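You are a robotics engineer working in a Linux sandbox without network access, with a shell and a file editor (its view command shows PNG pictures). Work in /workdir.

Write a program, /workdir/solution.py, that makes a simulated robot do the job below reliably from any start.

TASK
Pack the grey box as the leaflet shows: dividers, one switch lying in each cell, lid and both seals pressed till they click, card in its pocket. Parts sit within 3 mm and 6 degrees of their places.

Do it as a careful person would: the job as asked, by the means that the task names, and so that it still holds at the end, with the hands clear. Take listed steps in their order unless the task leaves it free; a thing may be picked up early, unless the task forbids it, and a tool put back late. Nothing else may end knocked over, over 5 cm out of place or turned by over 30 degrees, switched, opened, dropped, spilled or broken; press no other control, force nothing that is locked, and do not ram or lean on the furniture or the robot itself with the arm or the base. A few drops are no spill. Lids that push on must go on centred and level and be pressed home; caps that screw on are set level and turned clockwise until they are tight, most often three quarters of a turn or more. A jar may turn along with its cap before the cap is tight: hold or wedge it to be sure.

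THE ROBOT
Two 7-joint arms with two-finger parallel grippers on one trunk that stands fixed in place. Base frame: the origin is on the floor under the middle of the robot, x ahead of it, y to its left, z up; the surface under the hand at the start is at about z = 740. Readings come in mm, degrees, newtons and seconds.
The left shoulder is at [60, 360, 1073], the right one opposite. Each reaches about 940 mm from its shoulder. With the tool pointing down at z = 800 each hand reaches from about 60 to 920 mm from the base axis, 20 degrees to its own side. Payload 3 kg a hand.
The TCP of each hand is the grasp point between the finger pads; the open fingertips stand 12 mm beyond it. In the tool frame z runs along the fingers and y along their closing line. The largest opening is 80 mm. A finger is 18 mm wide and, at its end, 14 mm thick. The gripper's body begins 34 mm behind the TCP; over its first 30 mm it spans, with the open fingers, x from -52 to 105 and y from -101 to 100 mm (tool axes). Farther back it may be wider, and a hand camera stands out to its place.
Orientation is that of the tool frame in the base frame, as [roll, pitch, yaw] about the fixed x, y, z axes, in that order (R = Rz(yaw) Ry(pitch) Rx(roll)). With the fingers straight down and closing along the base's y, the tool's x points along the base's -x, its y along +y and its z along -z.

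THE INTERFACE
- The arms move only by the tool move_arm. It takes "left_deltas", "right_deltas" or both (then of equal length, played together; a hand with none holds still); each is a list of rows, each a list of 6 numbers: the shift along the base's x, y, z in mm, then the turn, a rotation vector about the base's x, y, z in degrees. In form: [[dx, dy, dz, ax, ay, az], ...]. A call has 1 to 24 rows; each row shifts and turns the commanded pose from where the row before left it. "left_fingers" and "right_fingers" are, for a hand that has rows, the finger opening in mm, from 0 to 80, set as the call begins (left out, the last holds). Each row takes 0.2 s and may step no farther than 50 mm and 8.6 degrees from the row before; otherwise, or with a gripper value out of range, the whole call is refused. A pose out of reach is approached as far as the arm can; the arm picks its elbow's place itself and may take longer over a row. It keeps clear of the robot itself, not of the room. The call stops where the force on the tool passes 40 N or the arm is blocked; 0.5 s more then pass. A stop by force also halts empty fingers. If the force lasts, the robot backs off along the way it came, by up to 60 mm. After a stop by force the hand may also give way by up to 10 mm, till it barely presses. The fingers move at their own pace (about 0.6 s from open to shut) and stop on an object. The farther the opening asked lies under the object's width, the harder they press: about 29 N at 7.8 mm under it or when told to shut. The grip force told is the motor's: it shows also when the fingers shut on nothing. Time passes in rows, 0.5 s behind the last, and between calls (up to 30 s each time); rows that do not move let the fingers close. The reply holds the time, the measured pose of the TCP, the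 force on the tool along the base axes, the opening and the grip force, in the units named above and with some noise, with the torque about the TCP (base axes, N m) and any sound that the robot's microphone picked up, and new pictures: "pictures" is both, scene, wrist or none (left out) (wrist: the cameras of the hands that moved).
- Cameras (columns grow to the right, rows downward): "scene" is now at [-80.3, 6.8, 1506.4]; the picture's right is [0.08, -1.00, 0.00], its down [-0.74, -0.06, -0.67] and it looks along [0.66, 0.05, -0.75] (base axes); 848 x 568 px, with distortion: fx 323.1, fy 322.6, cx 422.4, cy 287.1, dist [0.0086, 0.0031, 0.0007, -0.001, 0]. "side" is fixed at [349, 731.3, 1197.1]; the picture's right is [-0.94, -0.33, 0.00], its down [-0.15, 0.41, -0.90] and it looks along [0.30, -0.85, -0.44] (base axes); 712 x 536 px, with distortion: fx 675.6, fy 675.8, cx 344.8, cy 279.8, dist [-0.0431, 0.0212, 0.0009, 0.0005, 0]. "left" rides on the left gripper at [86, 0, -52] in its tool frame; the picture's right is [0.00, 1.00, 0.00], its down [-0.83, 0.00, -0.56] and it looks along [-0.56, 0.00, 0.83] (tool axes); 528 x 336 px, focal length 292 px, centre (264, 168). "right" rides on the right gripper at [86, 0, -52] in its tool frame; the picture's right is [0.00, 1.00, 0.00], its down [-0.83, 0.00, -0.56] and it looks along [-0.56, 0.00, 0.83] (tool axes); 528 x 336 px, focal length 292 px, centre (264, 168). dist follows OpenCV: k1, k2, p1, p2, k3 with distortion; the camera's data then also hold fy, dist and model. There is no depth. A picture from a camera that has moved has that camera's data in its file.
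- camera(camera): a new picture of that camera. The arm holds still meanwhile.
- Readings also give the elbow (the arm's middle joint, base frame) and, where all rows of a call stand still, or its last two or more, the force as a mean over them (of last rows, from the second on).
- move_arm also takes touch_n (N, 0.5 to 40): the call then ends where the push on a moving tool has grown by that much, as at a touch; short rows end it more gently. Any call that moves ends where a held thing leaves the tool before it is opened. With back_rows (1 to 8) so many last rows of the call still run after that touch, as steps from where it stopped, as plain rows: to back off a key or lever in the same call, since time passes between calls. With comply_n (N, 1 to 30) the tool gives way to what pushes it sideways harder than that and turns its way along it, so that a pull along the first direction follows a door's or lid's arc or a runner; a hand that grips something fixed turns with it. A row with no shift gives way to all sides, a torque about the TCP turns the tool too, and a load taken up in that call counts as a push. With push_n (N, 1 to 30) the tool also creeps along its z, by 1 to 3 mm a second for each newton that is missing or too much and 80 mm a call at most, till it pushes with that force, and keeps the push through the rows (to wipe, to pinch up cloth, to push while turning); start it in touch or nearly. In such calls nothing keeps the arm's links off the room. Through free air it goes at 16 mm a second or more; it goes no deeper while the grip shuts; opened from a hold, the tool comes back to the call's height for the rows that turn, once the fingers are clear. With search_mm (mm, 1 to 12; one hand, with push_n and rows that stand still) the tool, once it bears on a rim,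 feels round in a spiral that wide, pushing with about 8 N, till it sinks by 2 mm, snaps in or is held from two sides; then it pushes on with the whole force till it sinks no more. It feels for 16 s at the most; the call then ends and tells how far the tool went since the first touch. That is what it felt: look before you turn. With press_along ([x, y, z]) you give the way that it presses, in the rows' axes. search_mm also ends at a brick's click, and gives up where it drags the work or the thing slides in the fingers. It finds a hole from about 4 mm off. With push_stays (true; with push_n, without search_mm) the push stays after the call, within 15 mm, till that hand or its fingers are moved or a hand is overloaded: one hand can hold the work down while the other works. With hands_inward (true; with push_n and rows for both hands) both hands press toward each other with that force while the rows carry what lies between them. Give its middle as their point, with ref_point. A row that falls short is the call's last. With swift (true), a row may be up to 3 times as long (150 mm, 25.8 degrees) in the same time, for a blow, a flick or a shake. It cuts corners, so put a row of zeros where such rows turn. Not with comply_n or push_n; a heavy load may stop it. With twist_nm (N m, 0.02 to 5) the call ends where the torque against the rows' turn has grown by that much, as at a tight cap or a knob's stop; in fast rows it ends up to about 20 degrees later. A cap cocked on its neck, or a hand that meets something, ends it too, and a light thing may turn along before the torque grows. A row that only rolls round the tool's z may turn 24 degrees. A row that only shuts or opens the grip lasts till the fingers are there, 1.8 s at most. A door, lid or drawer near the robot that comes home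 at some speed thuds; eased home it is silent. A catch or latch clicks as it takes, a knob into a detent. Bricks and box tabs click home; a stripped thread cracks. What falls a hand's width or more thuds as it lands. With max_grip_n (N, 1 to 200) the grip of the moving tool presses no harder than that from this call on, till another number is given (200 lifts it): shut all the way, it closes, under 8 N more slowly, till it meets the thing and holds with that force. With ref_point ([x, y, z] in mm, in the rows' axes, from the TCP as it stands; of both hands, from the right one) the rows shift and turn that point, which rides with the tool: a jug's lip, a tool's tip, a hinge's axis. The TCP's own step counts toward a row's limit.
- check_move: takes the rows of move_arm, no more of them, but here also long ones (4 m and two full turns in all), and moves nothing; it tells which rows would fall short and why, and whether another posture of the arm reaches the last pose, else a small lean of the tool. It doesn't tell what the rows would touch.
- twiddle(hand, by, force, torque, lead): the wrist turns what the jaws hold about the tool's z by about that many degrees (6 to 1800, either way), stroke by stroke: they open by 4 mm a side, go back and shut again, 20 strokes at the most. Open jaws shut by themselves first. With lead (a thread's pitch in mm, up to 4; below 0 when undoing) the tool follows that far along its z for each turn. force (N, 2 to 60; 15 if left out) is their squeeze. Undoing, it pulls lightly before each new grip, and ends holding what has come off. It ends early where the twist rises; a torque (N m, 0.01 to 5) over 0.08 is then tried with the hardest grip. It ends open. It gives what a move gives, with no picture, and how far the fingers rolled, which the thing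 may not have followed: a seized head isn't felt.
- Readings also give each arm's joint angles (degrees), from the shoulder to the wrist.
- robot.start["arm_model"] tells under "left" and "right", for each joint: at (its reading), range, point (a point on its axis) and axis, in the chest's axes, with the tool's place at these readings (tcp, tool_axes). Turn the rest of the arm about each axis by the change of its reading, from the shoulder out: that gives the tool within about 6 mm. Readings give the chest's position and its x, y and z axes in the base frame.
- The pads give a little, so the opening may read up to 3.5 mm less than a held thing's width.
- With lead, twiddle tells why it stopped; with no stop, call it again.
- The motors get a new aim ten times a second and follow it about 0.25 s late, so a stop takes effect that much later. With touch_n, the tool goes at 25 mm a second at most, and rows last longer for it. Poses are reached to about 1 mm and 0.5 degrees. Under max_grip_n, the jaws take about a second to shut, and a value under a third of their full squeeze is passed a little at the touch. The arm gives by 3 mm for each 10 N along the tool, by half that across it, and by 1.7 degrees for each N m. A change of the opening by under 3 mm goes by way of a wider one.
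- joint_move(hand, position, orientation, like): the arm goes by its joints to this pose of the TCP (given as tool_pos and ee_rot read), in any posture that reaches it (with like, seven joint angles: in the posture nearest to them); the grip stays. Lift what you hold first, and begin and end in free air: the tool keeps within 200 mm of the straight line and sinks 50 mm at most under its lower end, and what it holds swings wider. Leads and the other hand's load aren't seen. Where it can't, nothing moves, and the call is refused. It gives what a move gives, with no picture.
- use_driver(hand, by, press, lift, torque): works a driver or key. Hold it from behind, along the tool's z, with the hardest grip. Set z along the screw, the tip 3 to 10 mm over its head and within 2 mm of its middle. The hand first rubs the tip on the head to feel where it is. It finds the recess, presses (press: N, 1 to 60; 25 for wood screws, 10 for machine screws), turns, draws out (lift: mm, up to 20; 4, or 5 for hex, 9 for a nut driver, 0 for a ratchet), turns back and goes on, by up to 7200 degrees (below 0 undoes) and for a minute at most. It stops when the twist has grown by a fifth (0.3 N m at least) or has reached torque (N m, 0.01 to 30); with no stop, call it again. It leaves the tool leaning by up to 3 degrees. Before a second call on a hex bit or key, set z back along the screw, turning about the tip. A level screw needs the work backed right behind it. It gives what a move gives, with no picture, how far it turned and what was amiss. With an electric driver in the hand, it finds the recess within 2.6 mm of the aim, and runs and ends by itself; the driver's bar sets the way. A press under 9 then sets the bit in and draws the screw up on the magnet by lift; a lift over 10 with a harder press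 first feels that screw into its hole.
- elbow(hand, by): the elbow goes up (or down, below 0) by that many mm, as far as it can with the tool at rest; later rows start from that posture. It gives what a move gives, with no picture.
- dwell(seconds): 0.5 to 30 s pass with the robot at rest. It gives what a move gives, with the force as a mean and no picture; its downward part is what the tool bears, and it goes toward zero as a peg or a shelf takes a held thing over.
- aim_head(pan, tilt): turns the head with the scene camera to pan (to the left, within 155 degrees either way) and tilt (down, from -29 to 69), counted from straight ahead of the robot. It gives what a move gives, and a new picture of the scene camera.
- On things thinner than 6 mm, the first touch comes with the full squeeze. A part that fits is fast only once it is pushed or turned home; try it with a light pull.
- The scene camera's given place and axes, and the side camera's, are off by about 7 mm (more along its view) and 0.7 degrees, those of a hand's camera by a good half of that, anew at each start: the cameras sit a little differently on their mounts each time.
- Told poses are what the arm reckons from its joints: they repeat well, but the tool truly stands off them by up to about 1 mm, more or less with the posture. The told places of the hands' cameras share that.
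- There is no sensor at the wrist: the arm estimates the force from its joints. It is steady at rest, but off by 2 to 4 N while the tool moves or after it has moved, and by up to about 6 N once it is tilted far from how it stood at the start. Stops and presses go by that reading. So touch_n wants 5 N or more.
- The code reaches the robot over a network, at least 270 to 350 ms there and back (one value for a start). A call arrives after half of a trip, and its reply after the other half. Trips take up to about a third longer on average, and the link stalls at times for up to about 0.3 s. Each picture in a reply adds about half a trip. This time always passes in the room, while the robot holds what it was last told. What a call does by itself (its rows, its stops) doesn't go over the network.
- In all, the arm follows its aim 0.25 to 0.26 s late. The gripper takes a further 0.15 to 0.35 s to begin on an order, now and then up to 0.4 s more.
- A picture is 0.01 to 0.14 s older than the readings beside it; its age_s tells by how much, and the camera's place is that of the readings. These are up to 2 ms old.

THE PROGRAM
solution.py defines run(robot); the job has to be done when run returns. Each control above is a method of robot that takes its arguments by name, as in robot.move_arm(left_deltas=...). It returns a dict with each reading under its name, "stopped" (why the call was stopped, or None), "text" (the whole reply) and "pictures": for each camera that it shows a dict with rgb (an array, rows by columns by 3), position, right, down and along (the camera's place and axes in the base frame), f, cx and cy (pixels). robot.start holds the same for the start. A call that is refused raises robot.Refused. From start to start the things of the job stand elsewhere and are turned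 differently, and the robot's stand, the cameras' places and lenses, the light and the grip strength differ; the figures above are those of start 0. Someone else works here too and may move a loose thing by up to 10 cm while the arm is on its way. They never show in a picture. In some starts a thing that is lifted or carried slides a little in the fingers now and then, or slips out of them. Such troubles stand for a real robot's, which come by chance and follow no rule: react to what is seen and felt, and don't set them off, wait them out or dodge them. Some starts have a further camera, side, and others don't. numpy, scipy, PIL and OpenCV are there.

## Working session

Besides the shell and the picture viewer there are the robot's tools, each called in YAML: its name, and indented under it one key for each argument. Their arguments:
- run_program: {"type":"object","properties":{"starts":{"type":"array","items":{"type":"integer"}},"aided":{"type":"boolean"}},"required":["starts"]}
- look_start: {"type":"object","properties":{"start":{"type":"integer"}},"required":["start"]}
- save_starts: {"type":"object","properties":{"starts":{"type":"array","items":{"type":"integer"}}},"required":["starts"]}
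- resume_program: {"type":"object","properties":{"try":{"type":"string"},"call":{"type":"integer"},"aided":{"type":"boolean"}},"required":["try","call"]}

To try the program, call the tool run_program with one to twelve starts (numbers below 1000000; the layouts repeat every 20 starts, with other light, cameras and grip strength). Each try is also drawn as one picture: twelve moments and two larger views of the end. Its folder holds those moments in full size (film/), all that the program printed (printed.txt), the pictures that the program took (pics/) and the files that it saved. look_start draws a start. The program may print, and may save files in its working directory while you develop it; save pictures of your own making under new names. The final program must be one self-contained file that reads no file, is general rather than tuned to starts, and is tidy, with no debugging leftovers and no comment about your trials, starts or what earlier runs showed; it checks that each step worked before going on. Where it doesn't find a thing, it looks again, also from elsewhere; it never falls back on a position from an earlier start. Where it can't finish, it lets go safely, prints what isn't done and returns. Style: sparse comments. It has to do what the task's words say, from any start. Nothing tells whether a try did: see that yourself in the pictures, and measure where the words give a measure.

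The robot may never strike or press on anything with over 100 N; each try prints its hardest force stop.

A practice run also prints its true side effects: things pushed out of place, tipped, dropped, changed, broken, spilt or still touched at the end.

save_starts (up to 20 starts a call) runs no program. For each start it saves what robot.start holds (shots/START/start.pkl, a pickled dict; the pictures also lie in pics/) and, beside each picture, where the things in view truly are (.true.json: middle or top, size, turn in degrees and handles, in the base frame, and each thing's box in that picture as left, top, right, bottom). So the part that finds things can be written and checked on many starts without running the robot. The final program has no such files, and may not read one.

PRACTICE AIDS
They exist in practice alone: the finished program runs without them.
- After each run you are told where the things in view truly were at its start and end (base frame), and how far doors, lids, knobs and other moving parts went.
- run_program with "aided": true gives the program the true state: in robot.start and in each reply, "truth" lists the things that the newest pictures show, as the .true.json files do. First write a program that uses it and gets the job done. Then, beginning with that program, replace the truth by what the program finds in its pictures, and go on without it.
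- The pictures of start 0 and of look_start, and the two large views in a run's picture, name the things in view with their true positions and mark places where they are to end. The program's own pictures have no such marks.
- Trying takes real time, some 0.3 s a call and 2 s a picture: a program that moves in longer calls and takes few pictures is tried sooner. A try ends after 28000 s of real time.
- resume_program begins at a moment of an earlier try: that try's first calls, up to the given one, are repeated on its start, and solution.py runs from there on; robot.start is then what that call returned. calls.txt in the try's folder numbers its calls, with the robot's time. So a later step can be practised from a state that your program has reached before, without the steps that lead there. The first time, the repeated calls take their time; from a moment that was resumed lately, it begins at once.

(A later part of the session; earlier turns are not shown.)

```bash
cd /workdir && cat src/h_task.py
```

```text
# ---------------------------------------------------------------- the job

class Packer:
    def __init__(self, robot):
        self.arms = [Arm(robot, 'left'), Arm(robot, 'right')]
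        self.bench = Bench(self.arms)
        self.part = self.slot = None
        self.audited = False

    def todo(self):
        return [slot for slot in LEAFLET if not any(part.slot is slot for part in self.bench.parts)]

    def work(self):
        self.bench.survey()
        tries, trouble = Counter(), Trouble('a part does not stay in its place')
        while self.todo() and tries[len(self.todo())] < 30:
            kind = self.todo()[0].kind
            tries[len(self.todo())] += 1
            try:
                if self.part:
                    self.recover()
                elif not self.bench.loose(kind) and not self.bench.seek(kind):
                    trouble = Trouble(f'a {kind.name} is missing')
                    break
                elif kind is BOX_LID and not self.audited:
                    self.audit()
                else:
                    self.advance()
            except Trouble as latest:
                trouble = latest
                note('TROUBLE', trouble)  # dev
        if self.todo():
            raise trouble

    def choose(self):
        """The planner for the easiest of the parts that are due, once all of their kind are shared out to slots."""
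        bench, due = self.bench, self.todo()[0]
        parts = bench.loose(due.kind)
        crowdings = [bench.crowding(part) for part in parts]
        planners = np.array([[Planner(bench, part, slot, crowding) for part, crowding in zip(parts, crowdings)]
                             for slot in self.todo()[:len(parts)] if slot.kind is due.kind])
        costs = np.array([[0 if p.corrections else min([plan.cost for plan in p.direct] + [AWKWARD + 5]) for p in row]
                          for row in planners])
        costs = costs * [[1 + 0.2 * (row[0].slot.step == due.step)] for row in planners]
        pairs = [pair for pair in zip(*linear_sum_assignment(costs)) if planners[pair].slot.step == due.step]
        settled = {p.part for p in planners.flat if p.corrections}
        strays = [p for p in planners.flat if bench.over_box(p.part) and p.part not in settled and p.slot.step == due.step]
        return min(strays, key=lambda p: norm(p.part.middle - (bench.box @ p.slot.places[0])[:3, 3]),
                   default=planners[min(pairs, key=lambda pair: costs[pair])])

    def advance(self):
        """Packs one part of the leaflet's present step, or brings it into a better place."""
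        planner = self.choose()
        part, self.part, self.slot, self.audited = planner.part, planner.part, planner.slot, False
        for plan in planner.plans():
            note('PLAN', part.kind.name, plan.move.how, plan.cost, plan.arm.side, six_of(part.pose)[[0, 1, 5]], six_of(plan.move.goal)[[0, 1, 5]], 'hold', plan.hold.width, yaw_of(plan.hold.grasp @ DOWN).round(), norm(lean_of(part.pose @ plan.hold.grasp)).round())  # dev
            self.bench.use(plan.arm)
            start, end = part.pose @ plan.hold.grasp, self.goal_of(plan.move) @ plan.hold.grasp
            if plan.arm.reaches(start @ shift(z=-70), start, raised(start, 60), raised(end, 60), end):
                if self.bench.measured_by is not plan.arm and not self.bench.over_box(part):
                    self.bench.measure_box(plan.arm)
                if plan.move.how == 'drag':
                    self.drag(plan.arm, part, plan.hold.grasp, plan.move.goal)
                    return
                self.pick(plan.arm, part, plan.hold)
                self.bring(part, may_pack=plan.move.how != 'set down')
                self.part = None
                return
        raise Trouble(f'a {part.kind.name} is out of reach')

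    def goal_of(self, move):
        return self.bench.box @ move.goal if move.how == 'pack' else move.goal

    def within_reach(self, arm, part, move):
        """For a handover the part is brought there first, since the other arm's way depends on this one."""
        tool = self.goal_of(move) @ part.grasp
        if not arm.reaches(*arm.way(tool, 90), tool @ shift(z=-STAND_OFF if move.hold else 0)):
            return False
        if not move.hold:
            return True
        arm.go(*self.bench.route(arm, tool), pace=30)
        taker, second = self.bench.other(arm), move.goal @ move.hold.grasp
        return taker.reaches(*taker.way(second @ shift(z=-STAND_OFF), 200), second)

    def bring(self, part, may_pack=True):
        """Goes on with a held part, as it now sits in the fingers, until the hands are empty."""
        for _ in range(6):
            arm = next((arm for arm in self.arms if arm.load), None)
            if not arm:
                return
            self.bench.use(arm)
            planner = Planner(self.bench, part, self.slot, self.bench.crowding(part))
            moves = planner.moves(arm, Hold(part.grasp, part.width), may_pack)
            move = next((move for move in moves if self.within_reach(arm, part, move)), None)
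            if not move:
                break
            note('MOVE', move.how, move.cost, arm.side, six_of(move.goal))  # dev
            {'pack': self.pack, 'set down': self.set_down, 'hand over': self.hand_over}[move.how](arm, part, move)
        raise Trouble(f'no way was found for a {part.kind.name}')

    def recover(self):
        self.bring(self.part, may_pack=False)
        self.find_again(self.part)

    def find_again(self, part):
        """The long divider is made sure of first, since it could pass for a short one."""
        self.bench.parts = [other for other in self.bench.parts if other is not part]
        for other in self.bench.loose(LONG_DIVIDER) if part.kind is SHORT_DIVIDER else ():
            self.find_again(other)
        self.part = part
        found, self.part = self.bench.seek(part.kind, part.pose), None
        if found:
            found.tried, found.corrections = part.tried, part.corrections
            self.admit(found)

    def admit(self, part):
        """Counts a part as packed if it lies well within the tolerance of a free place."""
        part.slot = None
        share = min((0.6 if part.kind is DOOR_SWITCH else 0.75) + 0.1 * part.corrections, 1)
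        for slot in self.todo():
            for place in slot.places if slot.kind is part.kind and not part.kind.presses else ():
                off = step_between(*(pose @ shift(*part.shape.middle) for pose in (self.bench.box @ place, part.pose)))
                if norm(off) < 15: note('ADMIT', part.kind.name, six_of(inv(self.bench.box @ place) @ part.pose))  # dev
                if max(norm(off[:3] / (3, 3, 5)), norm(off[3:] / 6)) < share:
                    part.slot, part.place = slot, place
                    return
        part.corrections += self.bench.over_box(part)

    def audit(self):
        """A last look at the switches before the lid hides them."""
        bench = self.bench
        views = bench.circle(*bench.box[:2, 3])
        if not bench.track_box(views):
            bench.measure_box(views[0].arm)
            return
        self.audited = True
        for part in [part for part in bench.parts if part.slot and part.kind is DOOR_SWITCH]:
            self.check(views, part)

    def drag(self, arm, part, grasp, goal):
        start = part.pose @ grasp
        step = step_between(start, goal @ grasp) * (1, 1, 0, 0, 0, 1)
        arm.go(*self.bench.route(arm, raised(start, 45)), fingers=0, rest=2)
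        part.tried.append((arm, 'drag'))
        touched = arm.feel(raised(start, 9)) or arm.feel(raised(start, -5), force=5, pace=2)
        if touched and (arm.pose - start)[2, 3] < 7.5:
            pressed = raised(arm.aim, -1.4)
            arm.go(pressed, stepped(pressed, step), pace=2, rest=2)
            part.pose = stepped(start, step) @ inv(grasp)
        arm.go(raised(arm.aim, 4), raised(arm.aim, 45), pace=10)

    def pick(self, arm, part, hold):
        bench = self.bench
        lookout = part.pose @ hold.grasp @ shift(z=-70)
        if hold.width <= 3:
            lookout = min((upright(*part.middle + (0, 0, 85), arm.twist(lookout)[0] + aside) for aside in (70, -70)), key=arm.strain)
        view = arm.look(*bench.route(arm, raised(lookout, max(0, TABLE + 90 - lookout[2, 3]))), fingers=80)
        if bench.over_box(part):
            bench.track_box([view], 1.5)
        if not bench.track([view], part):
            raise Trouble(f'a {part.kind.name} is not where it was')
        bench.chart(view)
        part.tried.append((arm, id(hold)))
        self.seize(arm, part, hold)
        part.tried.clear()
        if bench.over_box(part):
            self.draw_out(arm, 40)
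        else:
            arm.go(raised(arm.aim, 20), pace=7)

    def draw_out(self, arm, height):
        """Lifts a part out of the box. If the box comes along, it is set down again."""
        start = arm.aim
        view = arm.look(raised(start, height), pace=7)
        if arm.load.kind not in (*DIVIDERS, DOOR_SWITCH) or self.bench.track_box([view], 4, adopt=False):
            return
        arm.feel(start)
        with suppress(Trouble):
            self.unwedge(arm, arm.load)
        arm.release(4)
        arm.go(arm.aim @ shift(z=-70), pace=20)
        raise Trouble('a part is wedged in the box')

    def unwedge(self, arm, part):
        """While the other hand holds the box by a lug, turns the part the way that makes it narrower across the box."""
        box, helper = self.bench.box, self.bench.other(arm)
        end = np.sign(box[1, 0]) * helper.sign
        tool = min((box @ shift(110 * end, 0, 31) @ turn(y=30 * end) @ way @ DOWN for way in ALONG_Y), key=helper.strain)
        way = helper.way(tool @ shift(z=-70), 150)
        if helper.reaches(*way, tool):
            helper.go(*way, fingers=42)
            if not helper.feel(tool) and helper.grip(0) > 20:
                corners = sorted(apply(part.pose, part.shape.corners), key=lambda corner: corner @ box[:3, 1])
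                axis = unit(np.cross(box[:3, 1], corners[-1] - corners[0]))
                arm.go(stepped(arm.aim, np.r_[0, 0, 8, 12 * axis]), pace=1)
            helper.grip(42)
            helper.go(way[-1], pace=20)

    def seize(self, arm, part, hold):
        tool = part.pose @ hold.grasp
        arm.go(tool @ shift(z=-70), tool @ shift(z=-45), fingers=hold.width + hold.room, rest=2)
        if not (arm.feel(tool @ shift(z=-15)) or arm.feel(tool)) or norm(step_between(tool, arm.pose)[:3]) < 2.5:
            if part.kind.racked and hold.width > 3:
                arm.feel(tool @ shift(z=6), force=5, pace=2)
            opening = arm.grip(0, 8 if part.kind is KANBAN and hold.width > 3 else 200)
            note('   grip', opening, arm.force)  # dev
            if max(hold.width - hold.give, 0.3) < opening < hold.width + 1.5:
                along_pads = six_of(inv(tool) @ arm.pose) * (1, 0, 1, 0, 1, 0)
                part.grasp, part.width, arm.load = hold.grasp @ nudge(along_pads), hold.width, part
                return
            arm.grip(max(opening + 4, hold.width + hold.room))
        arm.go(arm.aim @ shift(z=-70), pace=20)
        raise Trouble(f'the fingers missed a {part.kind.name}')

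    def measure(self, view, part):
        """Finds how a part sits in the fingers, between which it may have slid or swung."""
        def fitted(pitch, spread):
            pads = view.tool @ shift(z=6)
            return Fit([view], part.shape, pads @ turn(y=pitch) @ shift(z=-6) @ inv(part.grasp), spread, frame=pads)

        slide = {PUSH_SEAL: 0.4, KANBAN: 2.5}.get(part.kind, 1)
        fit = fitted(0, (slide, 0.5, 0.3, 0.3, 0.15 if part.kind.racked else 1, 0.3))
        note('held', part.kind.name, fit.support, fit.count, fit.x, view.opening, fit=fit)  # dev
        swung = [fitted(pitch, (1.5 * slide, 0.5, 3, 0.3, 8, 0.3)) for pitch in (0, 15, -15, 30, -30)]
        fit = max([fit] + [f for f in swung if f.support > fit.support + 0.15], key=lambda f: f.evidence)
        if fit in swung: note('  SWUNG', fit.support, fit.count, six_of(inv(view.tool) @ fit.pose @ part.grasp), fit=fit)  # dev
        part.pose, part.grasp = fit.pose, inv(fit.pose) @ view.tool

    def carry(self, arm, part, pose):
        view = arm.look(*self.bench.route(arm, pose @ part.grasp), pace=30)
        self.measure(view, part)
        return view

    def lower(self, arm, part, goal, stages):
        for x, y, height in stages:
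            if arm.feel(raised(goal @ shift(x, y) @ part.grasp, height)):
                break

    def set_down(self, arm, part, move):
        self.carry(arm, part, raised(move.goal, 55))
        self.lower(arm, part, move.goal, descent(25, 10, -1.5))
        if part.kind.racked and tilt_of(move.goal) < 1:
            arm.press(12)
        arm.release()
        arm.go(arm.aim @ shift(z=-45), pace=15)

    def hand_over(self, arm, part, move):
        """The taking hand looks at the part from two sides before it grips."""
        self.carry(arm, part, move.goal)
        taker, tool = self.bench.other(arm), part.pose @ move.hold.grasp
        aside = min((tool @ shift(z=-STAND_OFF) @ turn(z=roll) for roll in (60, -60)), key=taker.strain)
        views = [taker.look(*taker.way(aside, 200), fingers=80), taker.look(tool @ shift(z=-STAND_OFF), tool @ shift(z=-90))]
        for spread in ((2.5, 2.5, 2.5, 8, 8, 8), (1, 1, 1, 3, 3, 3)):
            fit = Fit(views, part.shape, part.pose, spread, [(hand_shape(part.width), arm.pose)])
            note('offered', fit.support, fit.count, fit.x, fit=fit)  # dev
            part.pose = fit.pose if fit.support > 0.6 else part.pose
        taker.grip(move.hold.width + move.hold.room)
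        self.seize(taker, part, move.hold)
        arm.release()
        arm.go(arm.aim @ shift(z=-STAND_OFF), pace=25)
        self.bench.measure_box(taker)

    def insert(self, arm, part, goal):
        """Lowers a part into its seat; tells whether it got there."""
        def gap():
            return (arm.pose - goal @ part.grasp)[2, 3]

        self.lower(arm, part, goal, part.kind.stages)
        note('   gap', gap())  # dev
        if part.kind in DIVIDERS and gap() < 14:
            arm.press(12)
        if part.kind in (BOX_LID, KANBAN) and 2 < gap() < 14:
            arm.press(7)
        if part.kind is BOX_LID and gap() > 3:
            self.measure(arm.look(), part)
        if gap() < {PUSH_SEAL: 7.5, DOOR_SWITCH: 6}.get(part.kind, 3) or part.kind.presses and arm.clicked:
            return True
        self.draw_out(arm, part.kind.hover - gap())
        if part.kind in DIVIDERS:
            raise Trouble('a divider may have swung in the fingers, where the camera sees only its edge')
        return False

    def snap(self, arm, goal):
        """Presses on a seal with the shut fingers, since they would meet the lid first if they held it."""
        top = goal[:3, 3] + (0, 0, SEAL.corners[:, 2].max())
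        arm.go(shift(*top - arm.aim[:3, 3] + (0, 0, 9)) @ arm.aim @ shift(z=-12), fingers=0, rest=3)
        if not arm.click(PUSH_SEAL.presses):
            arm.go(raised(arm.aim, 35), pace=15)
            raise Trouble('a seal did not click')

    def pack(self, arm, part, move):
        bench, kind, place = self.bench, part.kind, move.goal
        seat = place @ self.slot.lean
        offsets = np.array([(0, 0), (0, 0), (0.9, 0.4), (-0.9, -0.4), (0.9, -0.4), (-0.9, 0.4)])
        for attempt, offset in enumerate(offsets * (3 if kind is PUSH_SEAL else 1)):
            view = self.carry(arm, part, shift(-110 * (kind is BOX_LID), 0, kind.hover) @ bench.box @ seat)
            if not kind.fits(part.grasp):
                return
            arm.clicked = False
            if bench.track_box([view], 0.8, adopt=kind is not DOOR_SWITCH):
                if kind is BOX_LID:
                    arm.go(raised(bench.box @ seat @ part.grasp, kind.hover), pace=30)
                if self.insert(arm, part, shift(*arm.aim[:2, :2] @ offset) @ bench.box @ seat):
                    break
            if kind is DOOR_SWITCH and not attempt and bench.inspect(kind, (bench.box @ place)[:2, 3]):
                raise Trouble('a stray switch is in the way')
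            if kind is not BOX_LID:
                bench.measure_box(arm)
        else:
            bench.measured_by = None
            raise Trouble(f'a {kind.name} does not go in')
        if kind is BOX_LID and not arm.click(kind.presses):
            raise Trouble('the lid did not click')
        arm.release(3.4 if kind is DOOR_SWITCH else 8)
        arm.go(arm.aim @ shift(z=-16), pace=8)
        if kind is PUSH_SEAL:
            self.snap(arm, bench.box @ place)
        part.slot, part.place, self.part = self.slot, place, None
        arm.go(raised(arm.aim, 30), pace=15)
        view = bench.measure_box(arm)
        note('DONE', kind.name)  # dev
        if not kind.presses:
            self.check([view], part)

    def check(self, views, part):
        if self.bench.track(views, part):
            self.admit(part)
        else:
            self.find_again(part)

    def finish(self):
        with suppress(Trouble):
            self.bring(self.part, may_pack=False)
        for arm in self.arms:
            with suppress(Trouble):
                if arm.load:
                    arm.feel(raised(arm.aim, arm.table - arm.aim[2, 3]))
                    arm.release()
                self.bench.park(arm)


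def run(robot):
    packer = Packer(robot)
    try:
        packer.work()
    except (Trouble, robot.Refused) as trouble:
        steps = dict.fromkeys(slot.step for slot in packer.todo())
        print(f'Stopped: {trouble}. Not done: {", ".join(steps)}.')
    packer.finish()
```

```bash
cd /workdir && cat src/e_kinds.py; grep -n "CARD\|POCKET\|pocket" src/b_models.py
```

```text
# ---------------------------------------------------------------- how the parts are held and where they go

# grasp is the tool's pose in the part's frame and width what lies between the pads.
# They open wider than that by room, and may shut narrower by give.
Hold = namedtuple('Hold', 'grasp width cost room give', defaults=[0.0, 10.0, 2.5])
# A slot has one or more places that look alike. lean is how the part is tilted from its place as it is let go.
Slot = namedtuple('Slot', 'step kind places lean')


def pinches(point, frames, pitches, width, cost=0.0, back=6.0, room=10.0):
    """Holds that close along the y of each frame, pitched about it, with the TCP that far back from the point."""
    return [Hold(shift(*point) @ frame @ DOWN @ turn(y=pitch) @ shift(z=-back), width, cost, room)
            for frame in frames for pitch in pitches]


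def rocked(angle, y, z):
    """A turn toward +y about the line along x at this y and z."""
    return shift(0, y, z) @ turn(x=-angle) @ shift(0, -y, -z)


def descent(*heights, x=0.0, y=0.0):
    return [(x, y, height) for height in heights]


class Kind:
    """A part goes into the box in one of its grasps; the other holds serve to bring it into a better place first.

    It is lowered by way of the stages, each an offset from its seat. presses are the forces to try, if it has to click.
    play scales how far it may have slid along the pads and swung between them.
    """

    def __init__(self, name, shape, grasps, others, stages, presses=(), play=1):
        self.name, self.shape, self.grasps, self.play = name, shape, grasps, play
        self.stages, self.hover, self.presses = stages, stages[0][2], presses
        self.racked, self.stands = shape in (SHORT, LONG, CARD), shape not in (SEAL, CARD)
        self.holds = grasps + [hold for hold in others if
                               hand_shape(hold.width + 5).clearance(apply(inv(hold.grasp), shape.point)).min() > 1.3]
        ticks = [np.linspace(-half, half, int(half / 2) + 2) for half in shape.corners[:, :2].max(0)]
        self.footprint = np.array(list(itertools.product(*ticks, [0])))

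    def fits(self, grasp):
        """Whether the part can go into the box as it is held."""
        steps = np.array([step_between(hold.grasp, grasp) for hold in self.grasps]) / (self.play, 1, 1, 1, self.play, 1)
        return np.any((norm(steps[:, :3]) < 5) & (norm(steps[:, 3:]) < 5.5))

    def tidied(self, pose, box):
        """Of the poses that look alike, the one that suits the holds and places; upright if it nearly is."""
        if self.shape is SEAL:
            pose = pose @ turn(z=np.degrees(np.arctan2(pose[2, 1], pose[2, 0])))
        if self.racked:
            pose = max((pose @ way for way in ALONG_Y), key=lambda turned: turned[:3, 0] @ box[:3, 0])
        return levelled(pose, self.shape.middle) if tilt_of(pose) < 4 else pose


AHEAD, ABOUT = [np.eye(4)], [turn(z=180)]
ALONG_Y, ALONG_X = AHEAD + ABOUT, [turn(z=90), turn(z=-90)]
ALONG_Z, ANY_SIDE = [turn(x=90), turn(x=-90)], [turn(z=yaw) for yaw in range(0, 360, 15)]
STRAIGHT, LEANING, ROUND = (0, 10, -10), (20, -20, 30, -30, 40, -40), range(0, 360, 15)


def divider_kind(name, shape, off, pitches):
    grasps = pinches((-off, 0, 24), AHEAD, pitches, 3) + pinches((off, 0, 24), ABOUT, pitches, 3)
    others = []
    for x in np.array([-1, -0.4, 0.4, 1]) * shape.corners[:, 0].max() * 0.8:
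        others += pinches((x, 0, 16), ALONG_Y, ROUND, 3, cost=1, back=13)
        others += pinches((x, 0, 16), ALONG_Z, (0, 180), 32, cost=3, back=TIP, room=8)
    zigzag = [(2 * (-1) ** k, 0, 33 - 1.3 * k) for k in range(6)]
    return Kind(name, shape, grasps, others, descent(48, 39, 33.5) + zigzag + descent(25, -3))


def switch_kind():
    def also_narrow(holds):
        return holds + [hold._replace(room=6, cost=hold.cost + 4) for hold in holds]

    grasps = pinches((14.5, -6.1, 21), AHEAD, STRAIGHT, 7.4) + pinches((14.5, -6.1, 21), ABOUT, STRAIGHT, 7.4, cost=3)
    others = (pinches((14.5, -6.1, 19), ALONG_Y, LEANING, 7.4, cost=1, back=4)
              + pinches((14.5, -6.1, 11.1), ALONG_Y, ROUND, 7.4, cost=1, back=13.5)
              + pinches((-8.35, 8, 11.1), ALONG_X, ROUND, 23.5, cost=1, back=8)
              + pinches((-13.8, 16, 11.1), ALONG_Z, ROUND, 13, cost=2, back=8)
              + pinches((6, -6.1, 11.1), ALONG_Z, ROUND, 21.6, cost=3, back=8)
              + pinches((0, -6.1, 11.1), ALONG_X, ROUND, 49.4, cost=5, back=7))
    return Kind('switch', SWITCH, also_narrow(grasps), also_narrow(others), descent(46, 40, 15, 0))


SHORT_DIVIDER = divider_kind('short divider', SHORT, 16, STRAIGHT + LEANING[:2])
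LONG_DIVIDER = divider_kind('long divider', LONG, 12, STRAIGHT)
DIVIDERS = SHORT_DIVIDER, LONG_DIVIDER
DOOR_SWITCH = switch_kind()
BOX_LID = Kind('lid', LID, pinches((0, 0, 17), ALONG_Y, STRAIGHT + LEANING[:2], 9.8),
               pinches((0, 0, 19), ALONG_Y, LEANING[2:], 9.8),
               descent(28, 18, 10, 4), (20, 27, 30, 33, 35, 37))
PUSH_SEAL = Kind('seal', SEAL, pinches((0, 0, 21.5), ANY_SIDE, STRAIGHT + LEANING[:4], 13.2),
                 pinches((0, 0, 0.8), ALONG_Y, range(60, 121, 15), 4.6, back=7.7)
                 + pinches((0, 0, 0.8), ALONG_Y, range(240, 301, 15), 4.6, back=7.7)
                 + pinches((0, 0, 3), ANY_SIDE[::2], range(140, 221, 20), 4.6, back=7)
                 + pinches((0, 0, 20), ALONG_Y, ROUND, 13.2, cost=1, back=7.7)
                 + pinches((0, 0, 12.5), ALONG_Z, ROUND, 25, cost=3, back=7.7),
                 descent(28, 22, 16, 4), (7, 10, 14, 18))
KANBAN = Kind('card', CARD, pinches((0, 0, 47), ALONG_Y, STRAIGHT, 1.5),
              [hold for point in itertools.product((-27, 27), [0], (9, 41)) for hold in pinches(point, ALONG_Y, ROUND, 1.5, 1)]
              + pinches((0, 0, 11), ALONG_X, (90, -90), 72, cost=4, back=TIP, room=8),
              descent(46, 36, 27, 19, y=-0.7) + descent(16, 0), play=5)


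def slots(step, kind, xs, y, z, turns, lean=np.eye(4)):
    return [Slot(step, kind, [shift(x, y, z) @ way for way in turns], lean) for x in xs]


# A switch is tipped in its cell, so that the opening fingers clear the walls.
CELLS = (-64.33, 0, 64.33)
LEAFLET = (slots('the short dividers', SHORT_DIVIDER, (-32.17, 32.17), 0, 4, ALONG_X)
           + slots('the long divider', LONG_DIVIDER, [0], 0, 4, AHEAD)
           + slots('the back row of switches', DOOR_SWITCH, CELLS, 28.25, 4, AHEAD, rocked(7.5, -2.4, 0))
           + slots('the front row of switches', DOOR_SWITCH, CELLS, -28.25, 4, AHEAD, rocked(10, -2.4, 0))
           + slots('the lid', BOX_LID, [0], 0, 33.6, ALONG_Y)
           + slots('the seals', PUSH_SEAL, (-110, 110), 0, 25.2, ANY_SIDE[::2])
           + slots('the card', KANBAN, [0], -66, 4, AHEAD, shift(y=-0.5) @ rocked(3, 0, 0)))


class Part:
    """grasp is the tool's pose in the part's frame while it is held; place is its pose in the box's once packed."""

    def __init__(self, kind, pose):
        self.kind, self.shape, self.pose = kind, kind.shape, pose
        self.grasp = self.width = self.slot = self.place = None
        self.tried, self.corrections = [], 0

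    @property
    def middle(self):
        return apply(self.pose, self.shape.middle)
87:CARD = Shape([block((-36, 36), (-1, 1), (0, 50), 'pink', (1.5, 0.08, 1.5))])
89:RACK_ROWS = ((CARD, 0), (SHORT, 35), (SHORT, 69), (LONG, 103))
```

```bash
cd /workdir && cat src/d_arm.py; cd dev; python3 tr.py 059_start92 300 358 card | head -40;  python3 tr.py 059_start92 300 358 box | head -40
```

```text
# ---------------------------------------------------------------- an arm

class Trouble(Exception):
    """A step did not go as it should."""


def upright(x, y, z, heading=0.0):
    return shift(x, y, z) @ turn(z=heading) @ DOWN


def lean_of(pose):
    """The shortest turn that takes straight down to the tool's z."""
    return unit(np.cross((0, 0, -1), pose[:3, 2])) * (180 - tilt_of(pose))


class Arm:
    def __init__(self, robot, side):
        self.robot, self.side = robot, side
        self.sign = 1 if side == 'left' else -1
        self.shoulder = np.array([60, 360 * self.sign, 1073])
        self.mount, self.table = MOUNT, TABLE
        self.load, self.clicked = None, False
        self.read(robot.start)
        self.aim, self.easy_joints = self.pose, self.joints

    def read(self, reply):
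        self.pose = shift(*reply[f'{self.side}_tool_pos'])
        self.pose[:3, :3] = Rotation.from_euler('xyz', reply[f'{self.side}_ee_rot'], degrees=True).as_matrix()
        self.opening, self.joints = reply[f'{self.side}_opening'], list(reply[f'{self.side}_joint angles'])
        self.force = np.array(reply[f'{self.side}_wrist_force'])
        self.clicked |= any(sound in str(reply.get('heard')) for sound in ('snap', 'click'))

    def twist(self, pose):
        """The tool's heading, counted so that the wrist can turn there, and how far that is from mid-range."""
        out = pose[:3, 3] - self.shoulder
        middle = np.degrees(np.arctan2(out[1], out[0])) - 45 * self.sign
        off = wrap(yaw_of(turn(*-lean_of(pose)) @ pose @ DOWN) - middle)
        return middle + off, abs(off)

    def path(self, start, goal, pace=45.0, swing=8.0):
        a, b = (np.r_[pose[:3, 3], lean_of(pose), self.twist(pose)[0]] for pose in (start, goal))
        count = int(max(norm((b - a)[:3]) / pace, norm((b - a)[3:]) / swing) + 0.999999)
        return [shift(*p[:3]) @ turn(*p[3:6]) @ turn(z=p[6]) @ DOWN for p in np.linspace(a, b, count + 1)]

    def rows(self, goals, *speeds):
        paths = [self.path(a, b, *speeds) for a, b in zip((self.aim,) + goals, goals)]
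        return [step_between(a, b).tolist() for path in paths for a, b in zip(path, path[1:])]

    def go(self, *goals, pace=45.0, rest=0, fingers=None, look=False, **options):
        rows = self.rows(goals, pace) + [[0] * 6] * (rest + look) or [[0] * 6]
        if fingers is not None:
            options[f'{self.side}_fingers'] = float(np.clip(fingers, 0, 80))
        for first in range(0, len(rows), 24):
            if look and first + 24 >= len(rows):
                options['pictures'] = 'wrist'
            reply = self.robot.move_arm(**{f'{self.side}_deltas': rows[first:first + 24]}, **options)
            self.read(reply)
            short = any('out of reach' in key for key in reply)
            if reply['stopped'] or short:
                break
        self.aim = goals[-1] if goals else self.aim
        lag = step_between(self.aim, self.pose)
        if reply['stopped'] or norm(lag[:3]) > 2.5:
            self.aim = stepped(self.aim, lag * (1, 1, 1, 0, 0, 0))
        if norm(lag[3:]) > 1.2:
            self.aim = stepped(self.aim, lag * (0, 0, 0, 1, 1, 1))
        if self.load:
            self.load.pose = self.pose @ inv(self.load.grasp)
            if self.opening < 0.2:
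                self.load = None
                raise Trouble('a part slipped out of the fingers')
        if reply['stopped'] and not {'touch_n', 'push_n'} & set(options):
            raise Trouble(reply['stopped'])
        if short and 'pictures' not in options and (look or norm(lag) > 3):
            raise Trouble(f'the {self.side} arm fell short')
        return reply

    def look(self, *goals, **options):
        return View(self, self.go(*goals, look=True, **options)['pictures'][self.side])

    def way(self, goal, height):
        """Up, across and down, so that the tool travels at least this high over the table."""
        def top(pose):
            above = raised(pose, max(0, level - pose[2, 3]))
            excess = max(0, self.stretch(above) - max(self.stretch(pose), 690))
            return shift(*1.2 * excess * unit((self.shoulder - pose[:3, 3])[:2])) @ above

        level = max(self.table + height, min(self.aim[2, 3], goal[2, 3]))
        return [top(self.aim), top(goal), goal]

    def feel(self, *goals, force=7.0, pace=5.0):
        """A slow move that ends at a touch; tells whether it did. The next move makes up for the arm's lag."""
        touched = self.go(*goals, pace=pace, touch_n=force)['stopped'] is not None
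        if touched: note('   feel', touched, step_between(goals[-1], self.pose), self.force)  # dev
        self.aim = stepped(self.aim, step_between(self.aim, self.pose) * (0.5, 0.5, 0.5, 0, 0, 0))
        return touched

    def grip(self, opening, force=200):
        self.go(fingers=opening, max_grip_n=force)
        return self.opening

    def release(self, room=10.0):
        """Where there is little room the grip is eased first, so that the jaws overshoot less."""
        self.load, held = None, self.opening
        if room < 5:
            self.grip(held - 0.3)
        self.grip(held + room)

    def press(self, force):
        """Pushes down and takes off the sideways force that this raises.

        Beyond the 30 N that can be asked for, the arm's give of 0.3 mm a newton makes up the rest.
        """
        if force <= 30:
            self.go(rest=6, push_n=force, press_along=[0, 0, -1])
        deeper = np.clip(0.3 * (force - norm(self.force)), 0, 1.5) if force > 30 else 0
        if force > 12:
            self.go(shift(*0.13 * self.force[:2], -deeper) @ self.aim, rest=3)
        note('   press', force, self.pose[:3, 3], self.force, self.clicked)  # dev

    def click(self, forces):
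        """Presses harder and harder until a click has been heard, then eases off."""
        for force in itertools.takewhile(lambda _: not self.clicked, forces):
            self.press(force)
        self.press(4)
        return self.clicked

    def unwind(self):
        """Brings the elbow, which wanders in wide turns of the wrist, back over the arm."""
        angles = Rotation.from_matrix(self.aim[:3, :3]).as_euler('xyz', degrees=True)
        with suppress(self.robot.Refused):
            self.read(self.robot.joint_move(hand=self.side, position=self.aim[:3, 3].tolist(),
                                            orientation=angles.tolist(), like=self.easy_joints))
        note('UNWIND', self.side, self.joints, step_between(self.aim, self.pose))  # dev

    def stretch(self, pose):
        """How far the wrist is from the shoulder."""
        axis = pose[:3, 2]
        flange = pose[:3, 3] - 207 * axis - self.shoulder
        along = flange @ axis
        return np.hypot(along, norm(flange - along * axis) - 88)

    def strain(self, pose):
        """A cost that grows toward the ends of the arm's reach and of the wrist's turn."""
        stretch, twist = self.stretch(pose), self.twist(pose)[1]
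        if not 240 < stretch < 716 or twist > 157:
            return np.inf
        nearness = np.array([ramp(stretch, 630, 716), ramp(stretch, 350, 240), ramp(twist, 100, 157)])
        return nearness ** 2 @ (7, 4, 3) + stretch / 500

    def reaches(self, *goals):
        reply = self.robot.check_move(**{f'{self.side}_deltas': self.rows(goals, 300, 80)[:24]})
        if f'{self.side} hand would fall short' in reply: note('   check', reply.get(f'{self.side} hand would fall short'))  # dev
        return f'{self.side} hand would fall short' not in reply
300 624.4 [500.8, -560.8, 1009.2] F -0.5 o 79.8 
302 628.6 [541.3, -6.8, 877.9] F 0.0 o 80.1 
303 631.0 [350.3, -95.1, 853.2] F -0.5 o 80.1  [350, -98, 768] t3 [743.0, 793.0]
304 634.5 [344.5, -97.7, 839.6] F -0.7 o 11.7  [350, -98, 768] t3 [743.0, 793.0]
305 636.5 [346.9, -97.5, 810.1] F 0.0 o 11.7  [350, -98, 768] t3 [743.0, 793.0]
306 637.9 [347.7, -97.8, 794.5] F -0.6 o 11.7  [350, -98, 768] t3 [743.0, 793.0]
307 639.2 [347.6, -97.7, 794.6] F -0.5 o 0.9  [350, -98, 768] t3 [743.0, 793.0]
308 640.6 [347.6, -97.6, 815.3] F -0.7 o 0.9  [350, -98, 789] t4 [764.0, 814.0]
310 643.9 [496.0, -9.4, 842.1] F -0.7 o 0.6  [495, -9, 809] t3 [784.0, 834.0]
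311 645.3 [494.6, -12.4, 841.2] F -0.9 o 0.6  [494, -12, 808] t3 [783.0, 833.0]
312 646.4 [494.2, -12.9, 831.9] F -0.8 o 0.6  [493, -13, 799] t3 [774.0, 824.0]
313 647.6 [495.1, -12.1, 822.7] F 0.7 o 0.6  [494, -12, 790] t3 [765.0, 815.0]
314 649.0 [495.2, -12.0, 821.3] F -0.3 o 0.6  [494, -12, 788] t3 [763.0, 813.0]
315 650.5 [494.7, -12.8, 841.7] F -1.2 o 0.6  [493, -13, 809] t3 [784.0, 834.0]
316 654.2 [540.2, -8.7, 878.0] F -1.1 o 0.6  [541, -8, 845] t0 [820.0, 870.0]
317 658.1 [494.7, -12.7, 842.6] F 0.4 o 0.6  [494, -12, 810] t3 [785.0, 835.0]
318 659.5 [493.8, -13.6, 842.6] F -0.3 o 0.6  [493, -13, 810] t3 [785.0, 835.0]
319 660.9 [494.3, -14.2, 832.0] F 1.5 o 0.6  [493, -14, 799] t3 [774.0, 824.0]
320 662.0 [494.4, -13.1, 822.6] F 0.7 o 0.6  [493, -13, 790] t3 [764.0, 815.0]
321 663.2 [494.9, -12.5, 814.3] F 0.4 o 0.6  [494, -12, 782] t4 [756.0, 807.0]
322 664.2 [495.2, -13.1, 811.8] F 1.2 o 0.6  [494, -13, 779] t2 [754.0, 804.0]
323 665.9 [495.1, -13.2, 802.0] F 0.2 o 0.6  [495, -13, 769] t1 [744.0, 795.0]
324 667.9 [496.0, -13.3, 801.8] F 6.6 o 0.6  [495, -13, 769] t3 [744.0, 794.0]
325 670.1 [495.4, -13.5, 838.5] F -0.6 o 0.6  [494, -13, 806] t2 [781.0, 831.0]
326 674.0 [539.8, -9.2, 878.2] F -1.2 o 0.6  [541, -9, 845] t0 [820.0, 870.0]
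327 677.7 [494.4, -14.8, 842.8] F 0.2 o 0.6  [493, -14, 810] t3 [785.0, 835.0]
328 679.1 [494.4, -14.8, 842.9] F 0.0 o 0.6  [493, -14, 810] t3 [785.0, 836.0]
329 680.5 [494.2, -15.0, 831.9] F -0.5 o 0.6  [493, -15, 799] t3 [774.0, 824.0]
330 681.7 [494.2, -14.0, 822.3] F -1.0 o 0.6  [493, -14, 790] t3 [764.0, 815.0]
331 682.9 [495.5, -14.0, 815.1] F -1.2 o 0.6  [494, -13, 782] t3 [757.0, 808.0]
332 683.9 [495.7, -13.9, 811.6] F -0.5 o 0.6  [494, -14, 779] t3 [753.0, 804.0]
333 685.2 [495.7, -13.5, 810.3] F -0.4 o 0.6  [495, -13, 778] t2 [752.0, 803.0]
334 687.2 [495.4, -14.6, 841.8] F -0.8 o 0.6  [494, -14, 809] t3 [784.0, 834.0]
335 690.9 [540.9, -9.9, 878.9] F -1.3 o 0.6  [541, -10, 846] t0 [821.0, 871.0]
336 694.7 [495.0, -15.0, 843.3] F 0.3 o 0.6  [494, -15, 811] t3 [785.0, 836.0]
337 696.1 [494.9, -16.8, 843.1] F -0.6 o 0.6  [494, -17, 810] t3 [785.0, 836.0]
338 697.4 [494.3, -17.1, 832.2] F -0.5 o 0.6  [493, -17, 799] t3 [774.0, 825.0]
339 699.0 [493.7, -16.6, 824.1] F -0.2 o 0.6  [493, -16, 792] t3 [766.0, 817.0]
340 700.6 [494.1, -16.6, 841.8] F -0.7 o 0.6  [493, -16, 809] t3 [784.0, 834.0]
341 704.4 [541.1, -10.1, 878.9] F -0.3 o 0.6  [542, -10, 846] t0 [821.0, 871.0]
300 624.4 [500.8, -560.8, 1009.2] F -0.5 o 79.8 
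302 628.6 [541.3, -6.8, 877.9] F 0.0 o 80.1  [554, -7, 760] t0 [740.0, 780.0] [559, -7, 786] t0 [774.0, 799.0]
303 631.0 [350.3, -95.1, 853.2] F -0.5 o 80.1 
304 634.5 [344.5, -97.7, 839.6] F -0.7 o 11.7 
305 636.5 [346.9, -97.5, 810.1] F 0.0 o 11.7 
306 637.9 [347.7, -97.8, 794.5] F -0.6 o 11.7 
307 639.2 [347.6, -97.7, 794.6] F -0.5 o 0.9 
308 640.6 [347.6, -97.6, 815.3] F -0.7 o 0.9 
310 643.9 [496.0, -9.4, 842.1] F -0.7 o 0.6  [554, -7, 760] t0 [740.0, 780.0]
311 645.3 [494.6, -12.4, 841.2] F -0.9 o 0.6  [554, -7, 760] t0 [740.0, 780.0]
312 646.4 [494.2, -12.9, 831.9] F -0.8 o 0.6 
313 647.6 [495.1, -12.1, 822.7] F 0.7 o 0.6  [554, -7, 760] t0 [740.0, 780.0]
314 649.0 [495.2, -12.0, 821.3] F -0.3 o 0.6  [554, -8, 760] t0 [740.0, 780.0]
315 650.5 [494.7, -12.8, 841.7] F -1.2 o 0.6  [554, -8, 760] t0 [740.0, 780.0]
316 654.2 [540.2, -8.7, 878.0] F -1.1 o 0.6  [554, -8, 760] t0 [740.0, 780.0] [560, -7, 786] t0 [774.0, 799.0]
317 658.1 [494.7, -12.7, 842.6] F 0.4 o 0.6  [554, -8, 760] t0 [740.0, 780.0]
318 659.5 [493.8, -13.6, 842.6] F -0.3 o 0.6 
319 660.9 [494.3, -14.2, 832.0] F 1.5 o 0.6 
320 662.0 [494.4, -13.1, 822.6] F 0.7 o 0.6  [554, -8, 760] t0 [740.0, 780.0]
321 663.2 [494.9, -12.5, 814.3] F 0.4 o 0.6  [554, -8, 760] t0 [740.0, 780.0]
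322 664.2 [495.2, -13.1, 811.8] F 1.2 o 0.6  [554, -8, 760] t0 [740.0, 780.0]
323 665.9 [495.1, -13.2, 802.0] F 0.2 o 0.6  [554, -9, 760] t0 [740.0, 780.0]
324 667.9 [496.0, -13.3, 801.8] F 6.6 o 0.6  [554, -9, 760] t0 [740.0, 780.0]
325 670.1 [495.4, -13.5, 838.5] F -0.6 o 0.6  [554, -9, 760] t0 [740.0, 780.0]
326 674.0 [539.8, -9.2, 878.2] F -1.2 o 0.6  [554, -9, 760] t0 [740.0, 780.0] [559, -9, 786] t0 [774.0, 799.0]
327 677.7 [494.4, -14.8, 842.8] F 0.2 o 0.6  [554, -9, 760] t0 [740.0, 780.0]
328 679.1 [494.4, -14.8, 842.9] F 0.0 o 0.6  [554, -9, 760] t0 [740.0, 780.0]
329 680.5 [494.2, -15.0, 831.9] F -0.5 o 0.6 
330 681.7 [494.2, -14.0, 822.3] F -1.0 o 0.6 
331 682.9 [495.5, -14.0, 815.1] F -1.2 o 0.6  [554, -9, 760] t0 [740.0, 780.0]
332 683.9 [495.7, -13.9, 811.6] F -0.5 o 0.6  [554, -9, 760] t0 [740.0, 780.0]
333 685.2 [495.7, -13.5, 810.3] F -0.4 o 0.6  [554, -9, 760] t0 [740.0, 780.0]
334 687.2 [495.4, -14.6, 841.8] F -0.8 o 0.6  [554, -9, 760] t0 [740.0, 780.0]
335 690.9 [540.9, -9.9, 878.9] F -1.3 o 0.6  [554, -9, 760] t0 [740.0, 780.0] [559, -9, 786] t0 [774.0, 799.0]
336 694.7 [495.0, -15.0, 843.3] F 0.3 o 0.6  [554, -9, 760] t0 [740.0, 780.0]
337 696.1 [494.9, -16.8, 843.1] F -0.6 o 0.6  [554, -9, 760] t0 [740.0, 780.0]
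338 697.4 [494.3, -17.1, 832.2] F -0.5 o 0.6 
339 699.0 [493.7, -16.6, 824.1] F -0.2 o 0.6 
340 700.6 [494.1, -16.6, 841.8] F -0.7 o 0.6 
341 704.4 [541.1, -10.1, 878.9] F -0.3 o 0.6  [554, -9, 760] t0 [740.0, 780.0] [559, -9, 786] t0 [774.0, 799.0]
```

```bash
cd /workdir && cat src/b_models.py
```

```text
# ---------------------------------------------------------------- the parts, each about the middle of its foot

def box_shape():
    solids = [block((-95, 95), (-55, 55), (0, 4), 'grey'),
              block((-36.5, 36.5), (-64.3, -58), (1, 26.5), 'grey'),
              block((-36.5, 36.5), (-70, -68.5), (1, 18), 'grey')]
    for s in (1, -1):
        lug = [(s * x, y, z) for x, z in ((98, 12), (98, 33), (118, 33), (118, 26)) for y in (-13, 13)]
        solids += [block((-98, 98), (s * 55, s * 58), (0, 40), 'grey'),
                   block((s * 95, s * 98), (-55, 55), (0, 40), 'grey'),
                   block((s * 36.5, s * 40.5), (-70, -58), (1, 27.5), 'grey'),
                   Solid(lug, 'grey')]
    return Shape(solids, [(ring((x, 0, 33), 3.75, 2, 12), (0, 0, 1)) for x in (-110, 110)])


def divider_shape(half, slots, mouth):
    """A plate with slots that open at the height mouth and end half way up."""
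    neck = mouth + np.sign(16 - mouth) * 3
    solids = [block((-half, half), (-1.5, 1.5), (16, 32 - mouth), 'pale', 1.5)]
    for low, high in zip([-half] + slots, slots + [half]):
        a, b = low in slots, high in slots
        solids.append(Solid([(x, y, z) for gap, z in ((1.9, 16), (1.9, neck), (4.5, mouth))
                             for x in (low + a * gap, high - b * gap) for y in (-1.5, 1.5)], 'pale', 1.5))
    return Shape(solids)


def switch_shape():
    def turned(*rings):
        return Solid(np.vstack([ring((x, y, 11.1), radius, 1, 16) for x, y, radius in rings]), 'black', 1.5)

    return Shape([turned((-14, -9.8, 11.1), (-14, -2.4, 11.1), (14.5, -9.8, 10.5), (14.5, -2.4, 10.5)),
                  turned((-13.4, -9.8, 8.6), (-13.4, -12.3, 10.3), (-13.4, -17.7, 4.7)),
                  turned((-13.4, -17.7, 4.7), (-13.4, -21.2, 4.7)),
                  block((-20.1, -7.5), (-2.4, 21.1), (4.6, 17.6), 'white', 1.5),
                  block((-7.5, -4.6), (-2.4, 12.6), (4.6, 17.6), 'white', 1.5),
                  block((-4.6, 3.4), (-2.4, 15.2), (4.6, 17.6), 'white', 1.5)])


def lid_shape():
    solids = [block((-100.9, 100.9), (-60.95, 60.95), (0, 9.1), 'yellow'),
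              block((-29.5, 29.5), (-4.75, 4.75), (9.1, 25), 'yellow')]
    solids += [block((s * 100.9, s * 118), (-13.1, 13.1), (0, 4.55), 'yellow') for s in (1, -1)]
    return Shape(solids, [(ring((x, 0, 4.55), 3.8, 2, 12), (0, 0, 1)) for x in (-110, 110)])


def seal_shape():
    def turned(*rings):
        return Solid(np.vstack([ring((0, 0, z), radius, 2) for z, radius in rings]), 'red', 1.5)

    return Shape([turned((13, 6.85), (25, 6.85)), turned((0, 1.2), (3, 2.3), (13, 2.3))])


def finger_shape(opening):
    solids = []
    for s in (1, -1):
        pad = s * opening / 2
        solids += [block((-PAD, PAD), (pad, pad + s * 14.6), (-8, TIP), 'black'),
                   Solid([(x * half, pad + s * y, z) for half, thick, z in ((PAD, 14.6, -8), (10.5, 28, -30), (10.5, 28, -45))
                          for x in (1, -1) for y in (0, thick)], 'white', 4)]
    return Shape(solids)


@cache
def hand_shape(opening):
    """The fingers, the gripper's body, the camera on its stalk and the wrist."""
    body = [(i * x, j * y, z) for x, y, z in ((21, 93, -34), (23, 102, -42), (26, 104, -100)) for i in (1, -1) for j in (1, -1)]
    wrist = np.vstack([ring((0, 0, z), radius, 2, 12) for z, radius in ((-45, 54), (-260, 66))])
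    return Shape(finger_shape(opening).solids + [Solid(body, 'white', 8), Solid(wrist, 'white', 13),
                                                 block((72, 113), (-18, 18), (-90, -48), 'black', 8),
                                                 block((20, 72), (-18, 18), (-115, -60), 'black', 8)])


def finger_marks(opening):
    """The white strips beside the pads, which the hand's camera always sees."""
    return Shape([block((8.49, 8.5), (s * (opening / 2 + 9.57), s * (opening / 2 + 14.57)), (-5.8, 9.83), 'white', 0.5)
                  for s in (1, -1)])


TABLE = 740.0
TIP, PAD = 10.5, 8.8
DOWN = turn(y=180)
MOUNT = shift(86.3, 0, -52.1) @ turn(y=-34.2) @ turn(z=90)
BOX, SWITCH, LID, SEAL = box_shape(), switch_shape(), lid_shape(), seal_shape()
SHORT, LONG = divider_shape(54.5, [0], 32), divider_shape(94.5, [-32.17, 32.17], 0)
CARD = Shape([block((-36, 36), (-1, 1), (0, 50), 'pink', (1.5, 0.08, 1.5))])
RACK = Shape([block((-70, 70), (-9, 112), (0, 3), 'grey')])
RACK_ROWS = ((CARD, 0), (SHORT, 35), (SHORT, 69), (LONG, 103))
FULL_RACK = joined(RACK, [(shape, shift(0, behind, 3)) for shape, behind in RACK_ROWS])
```

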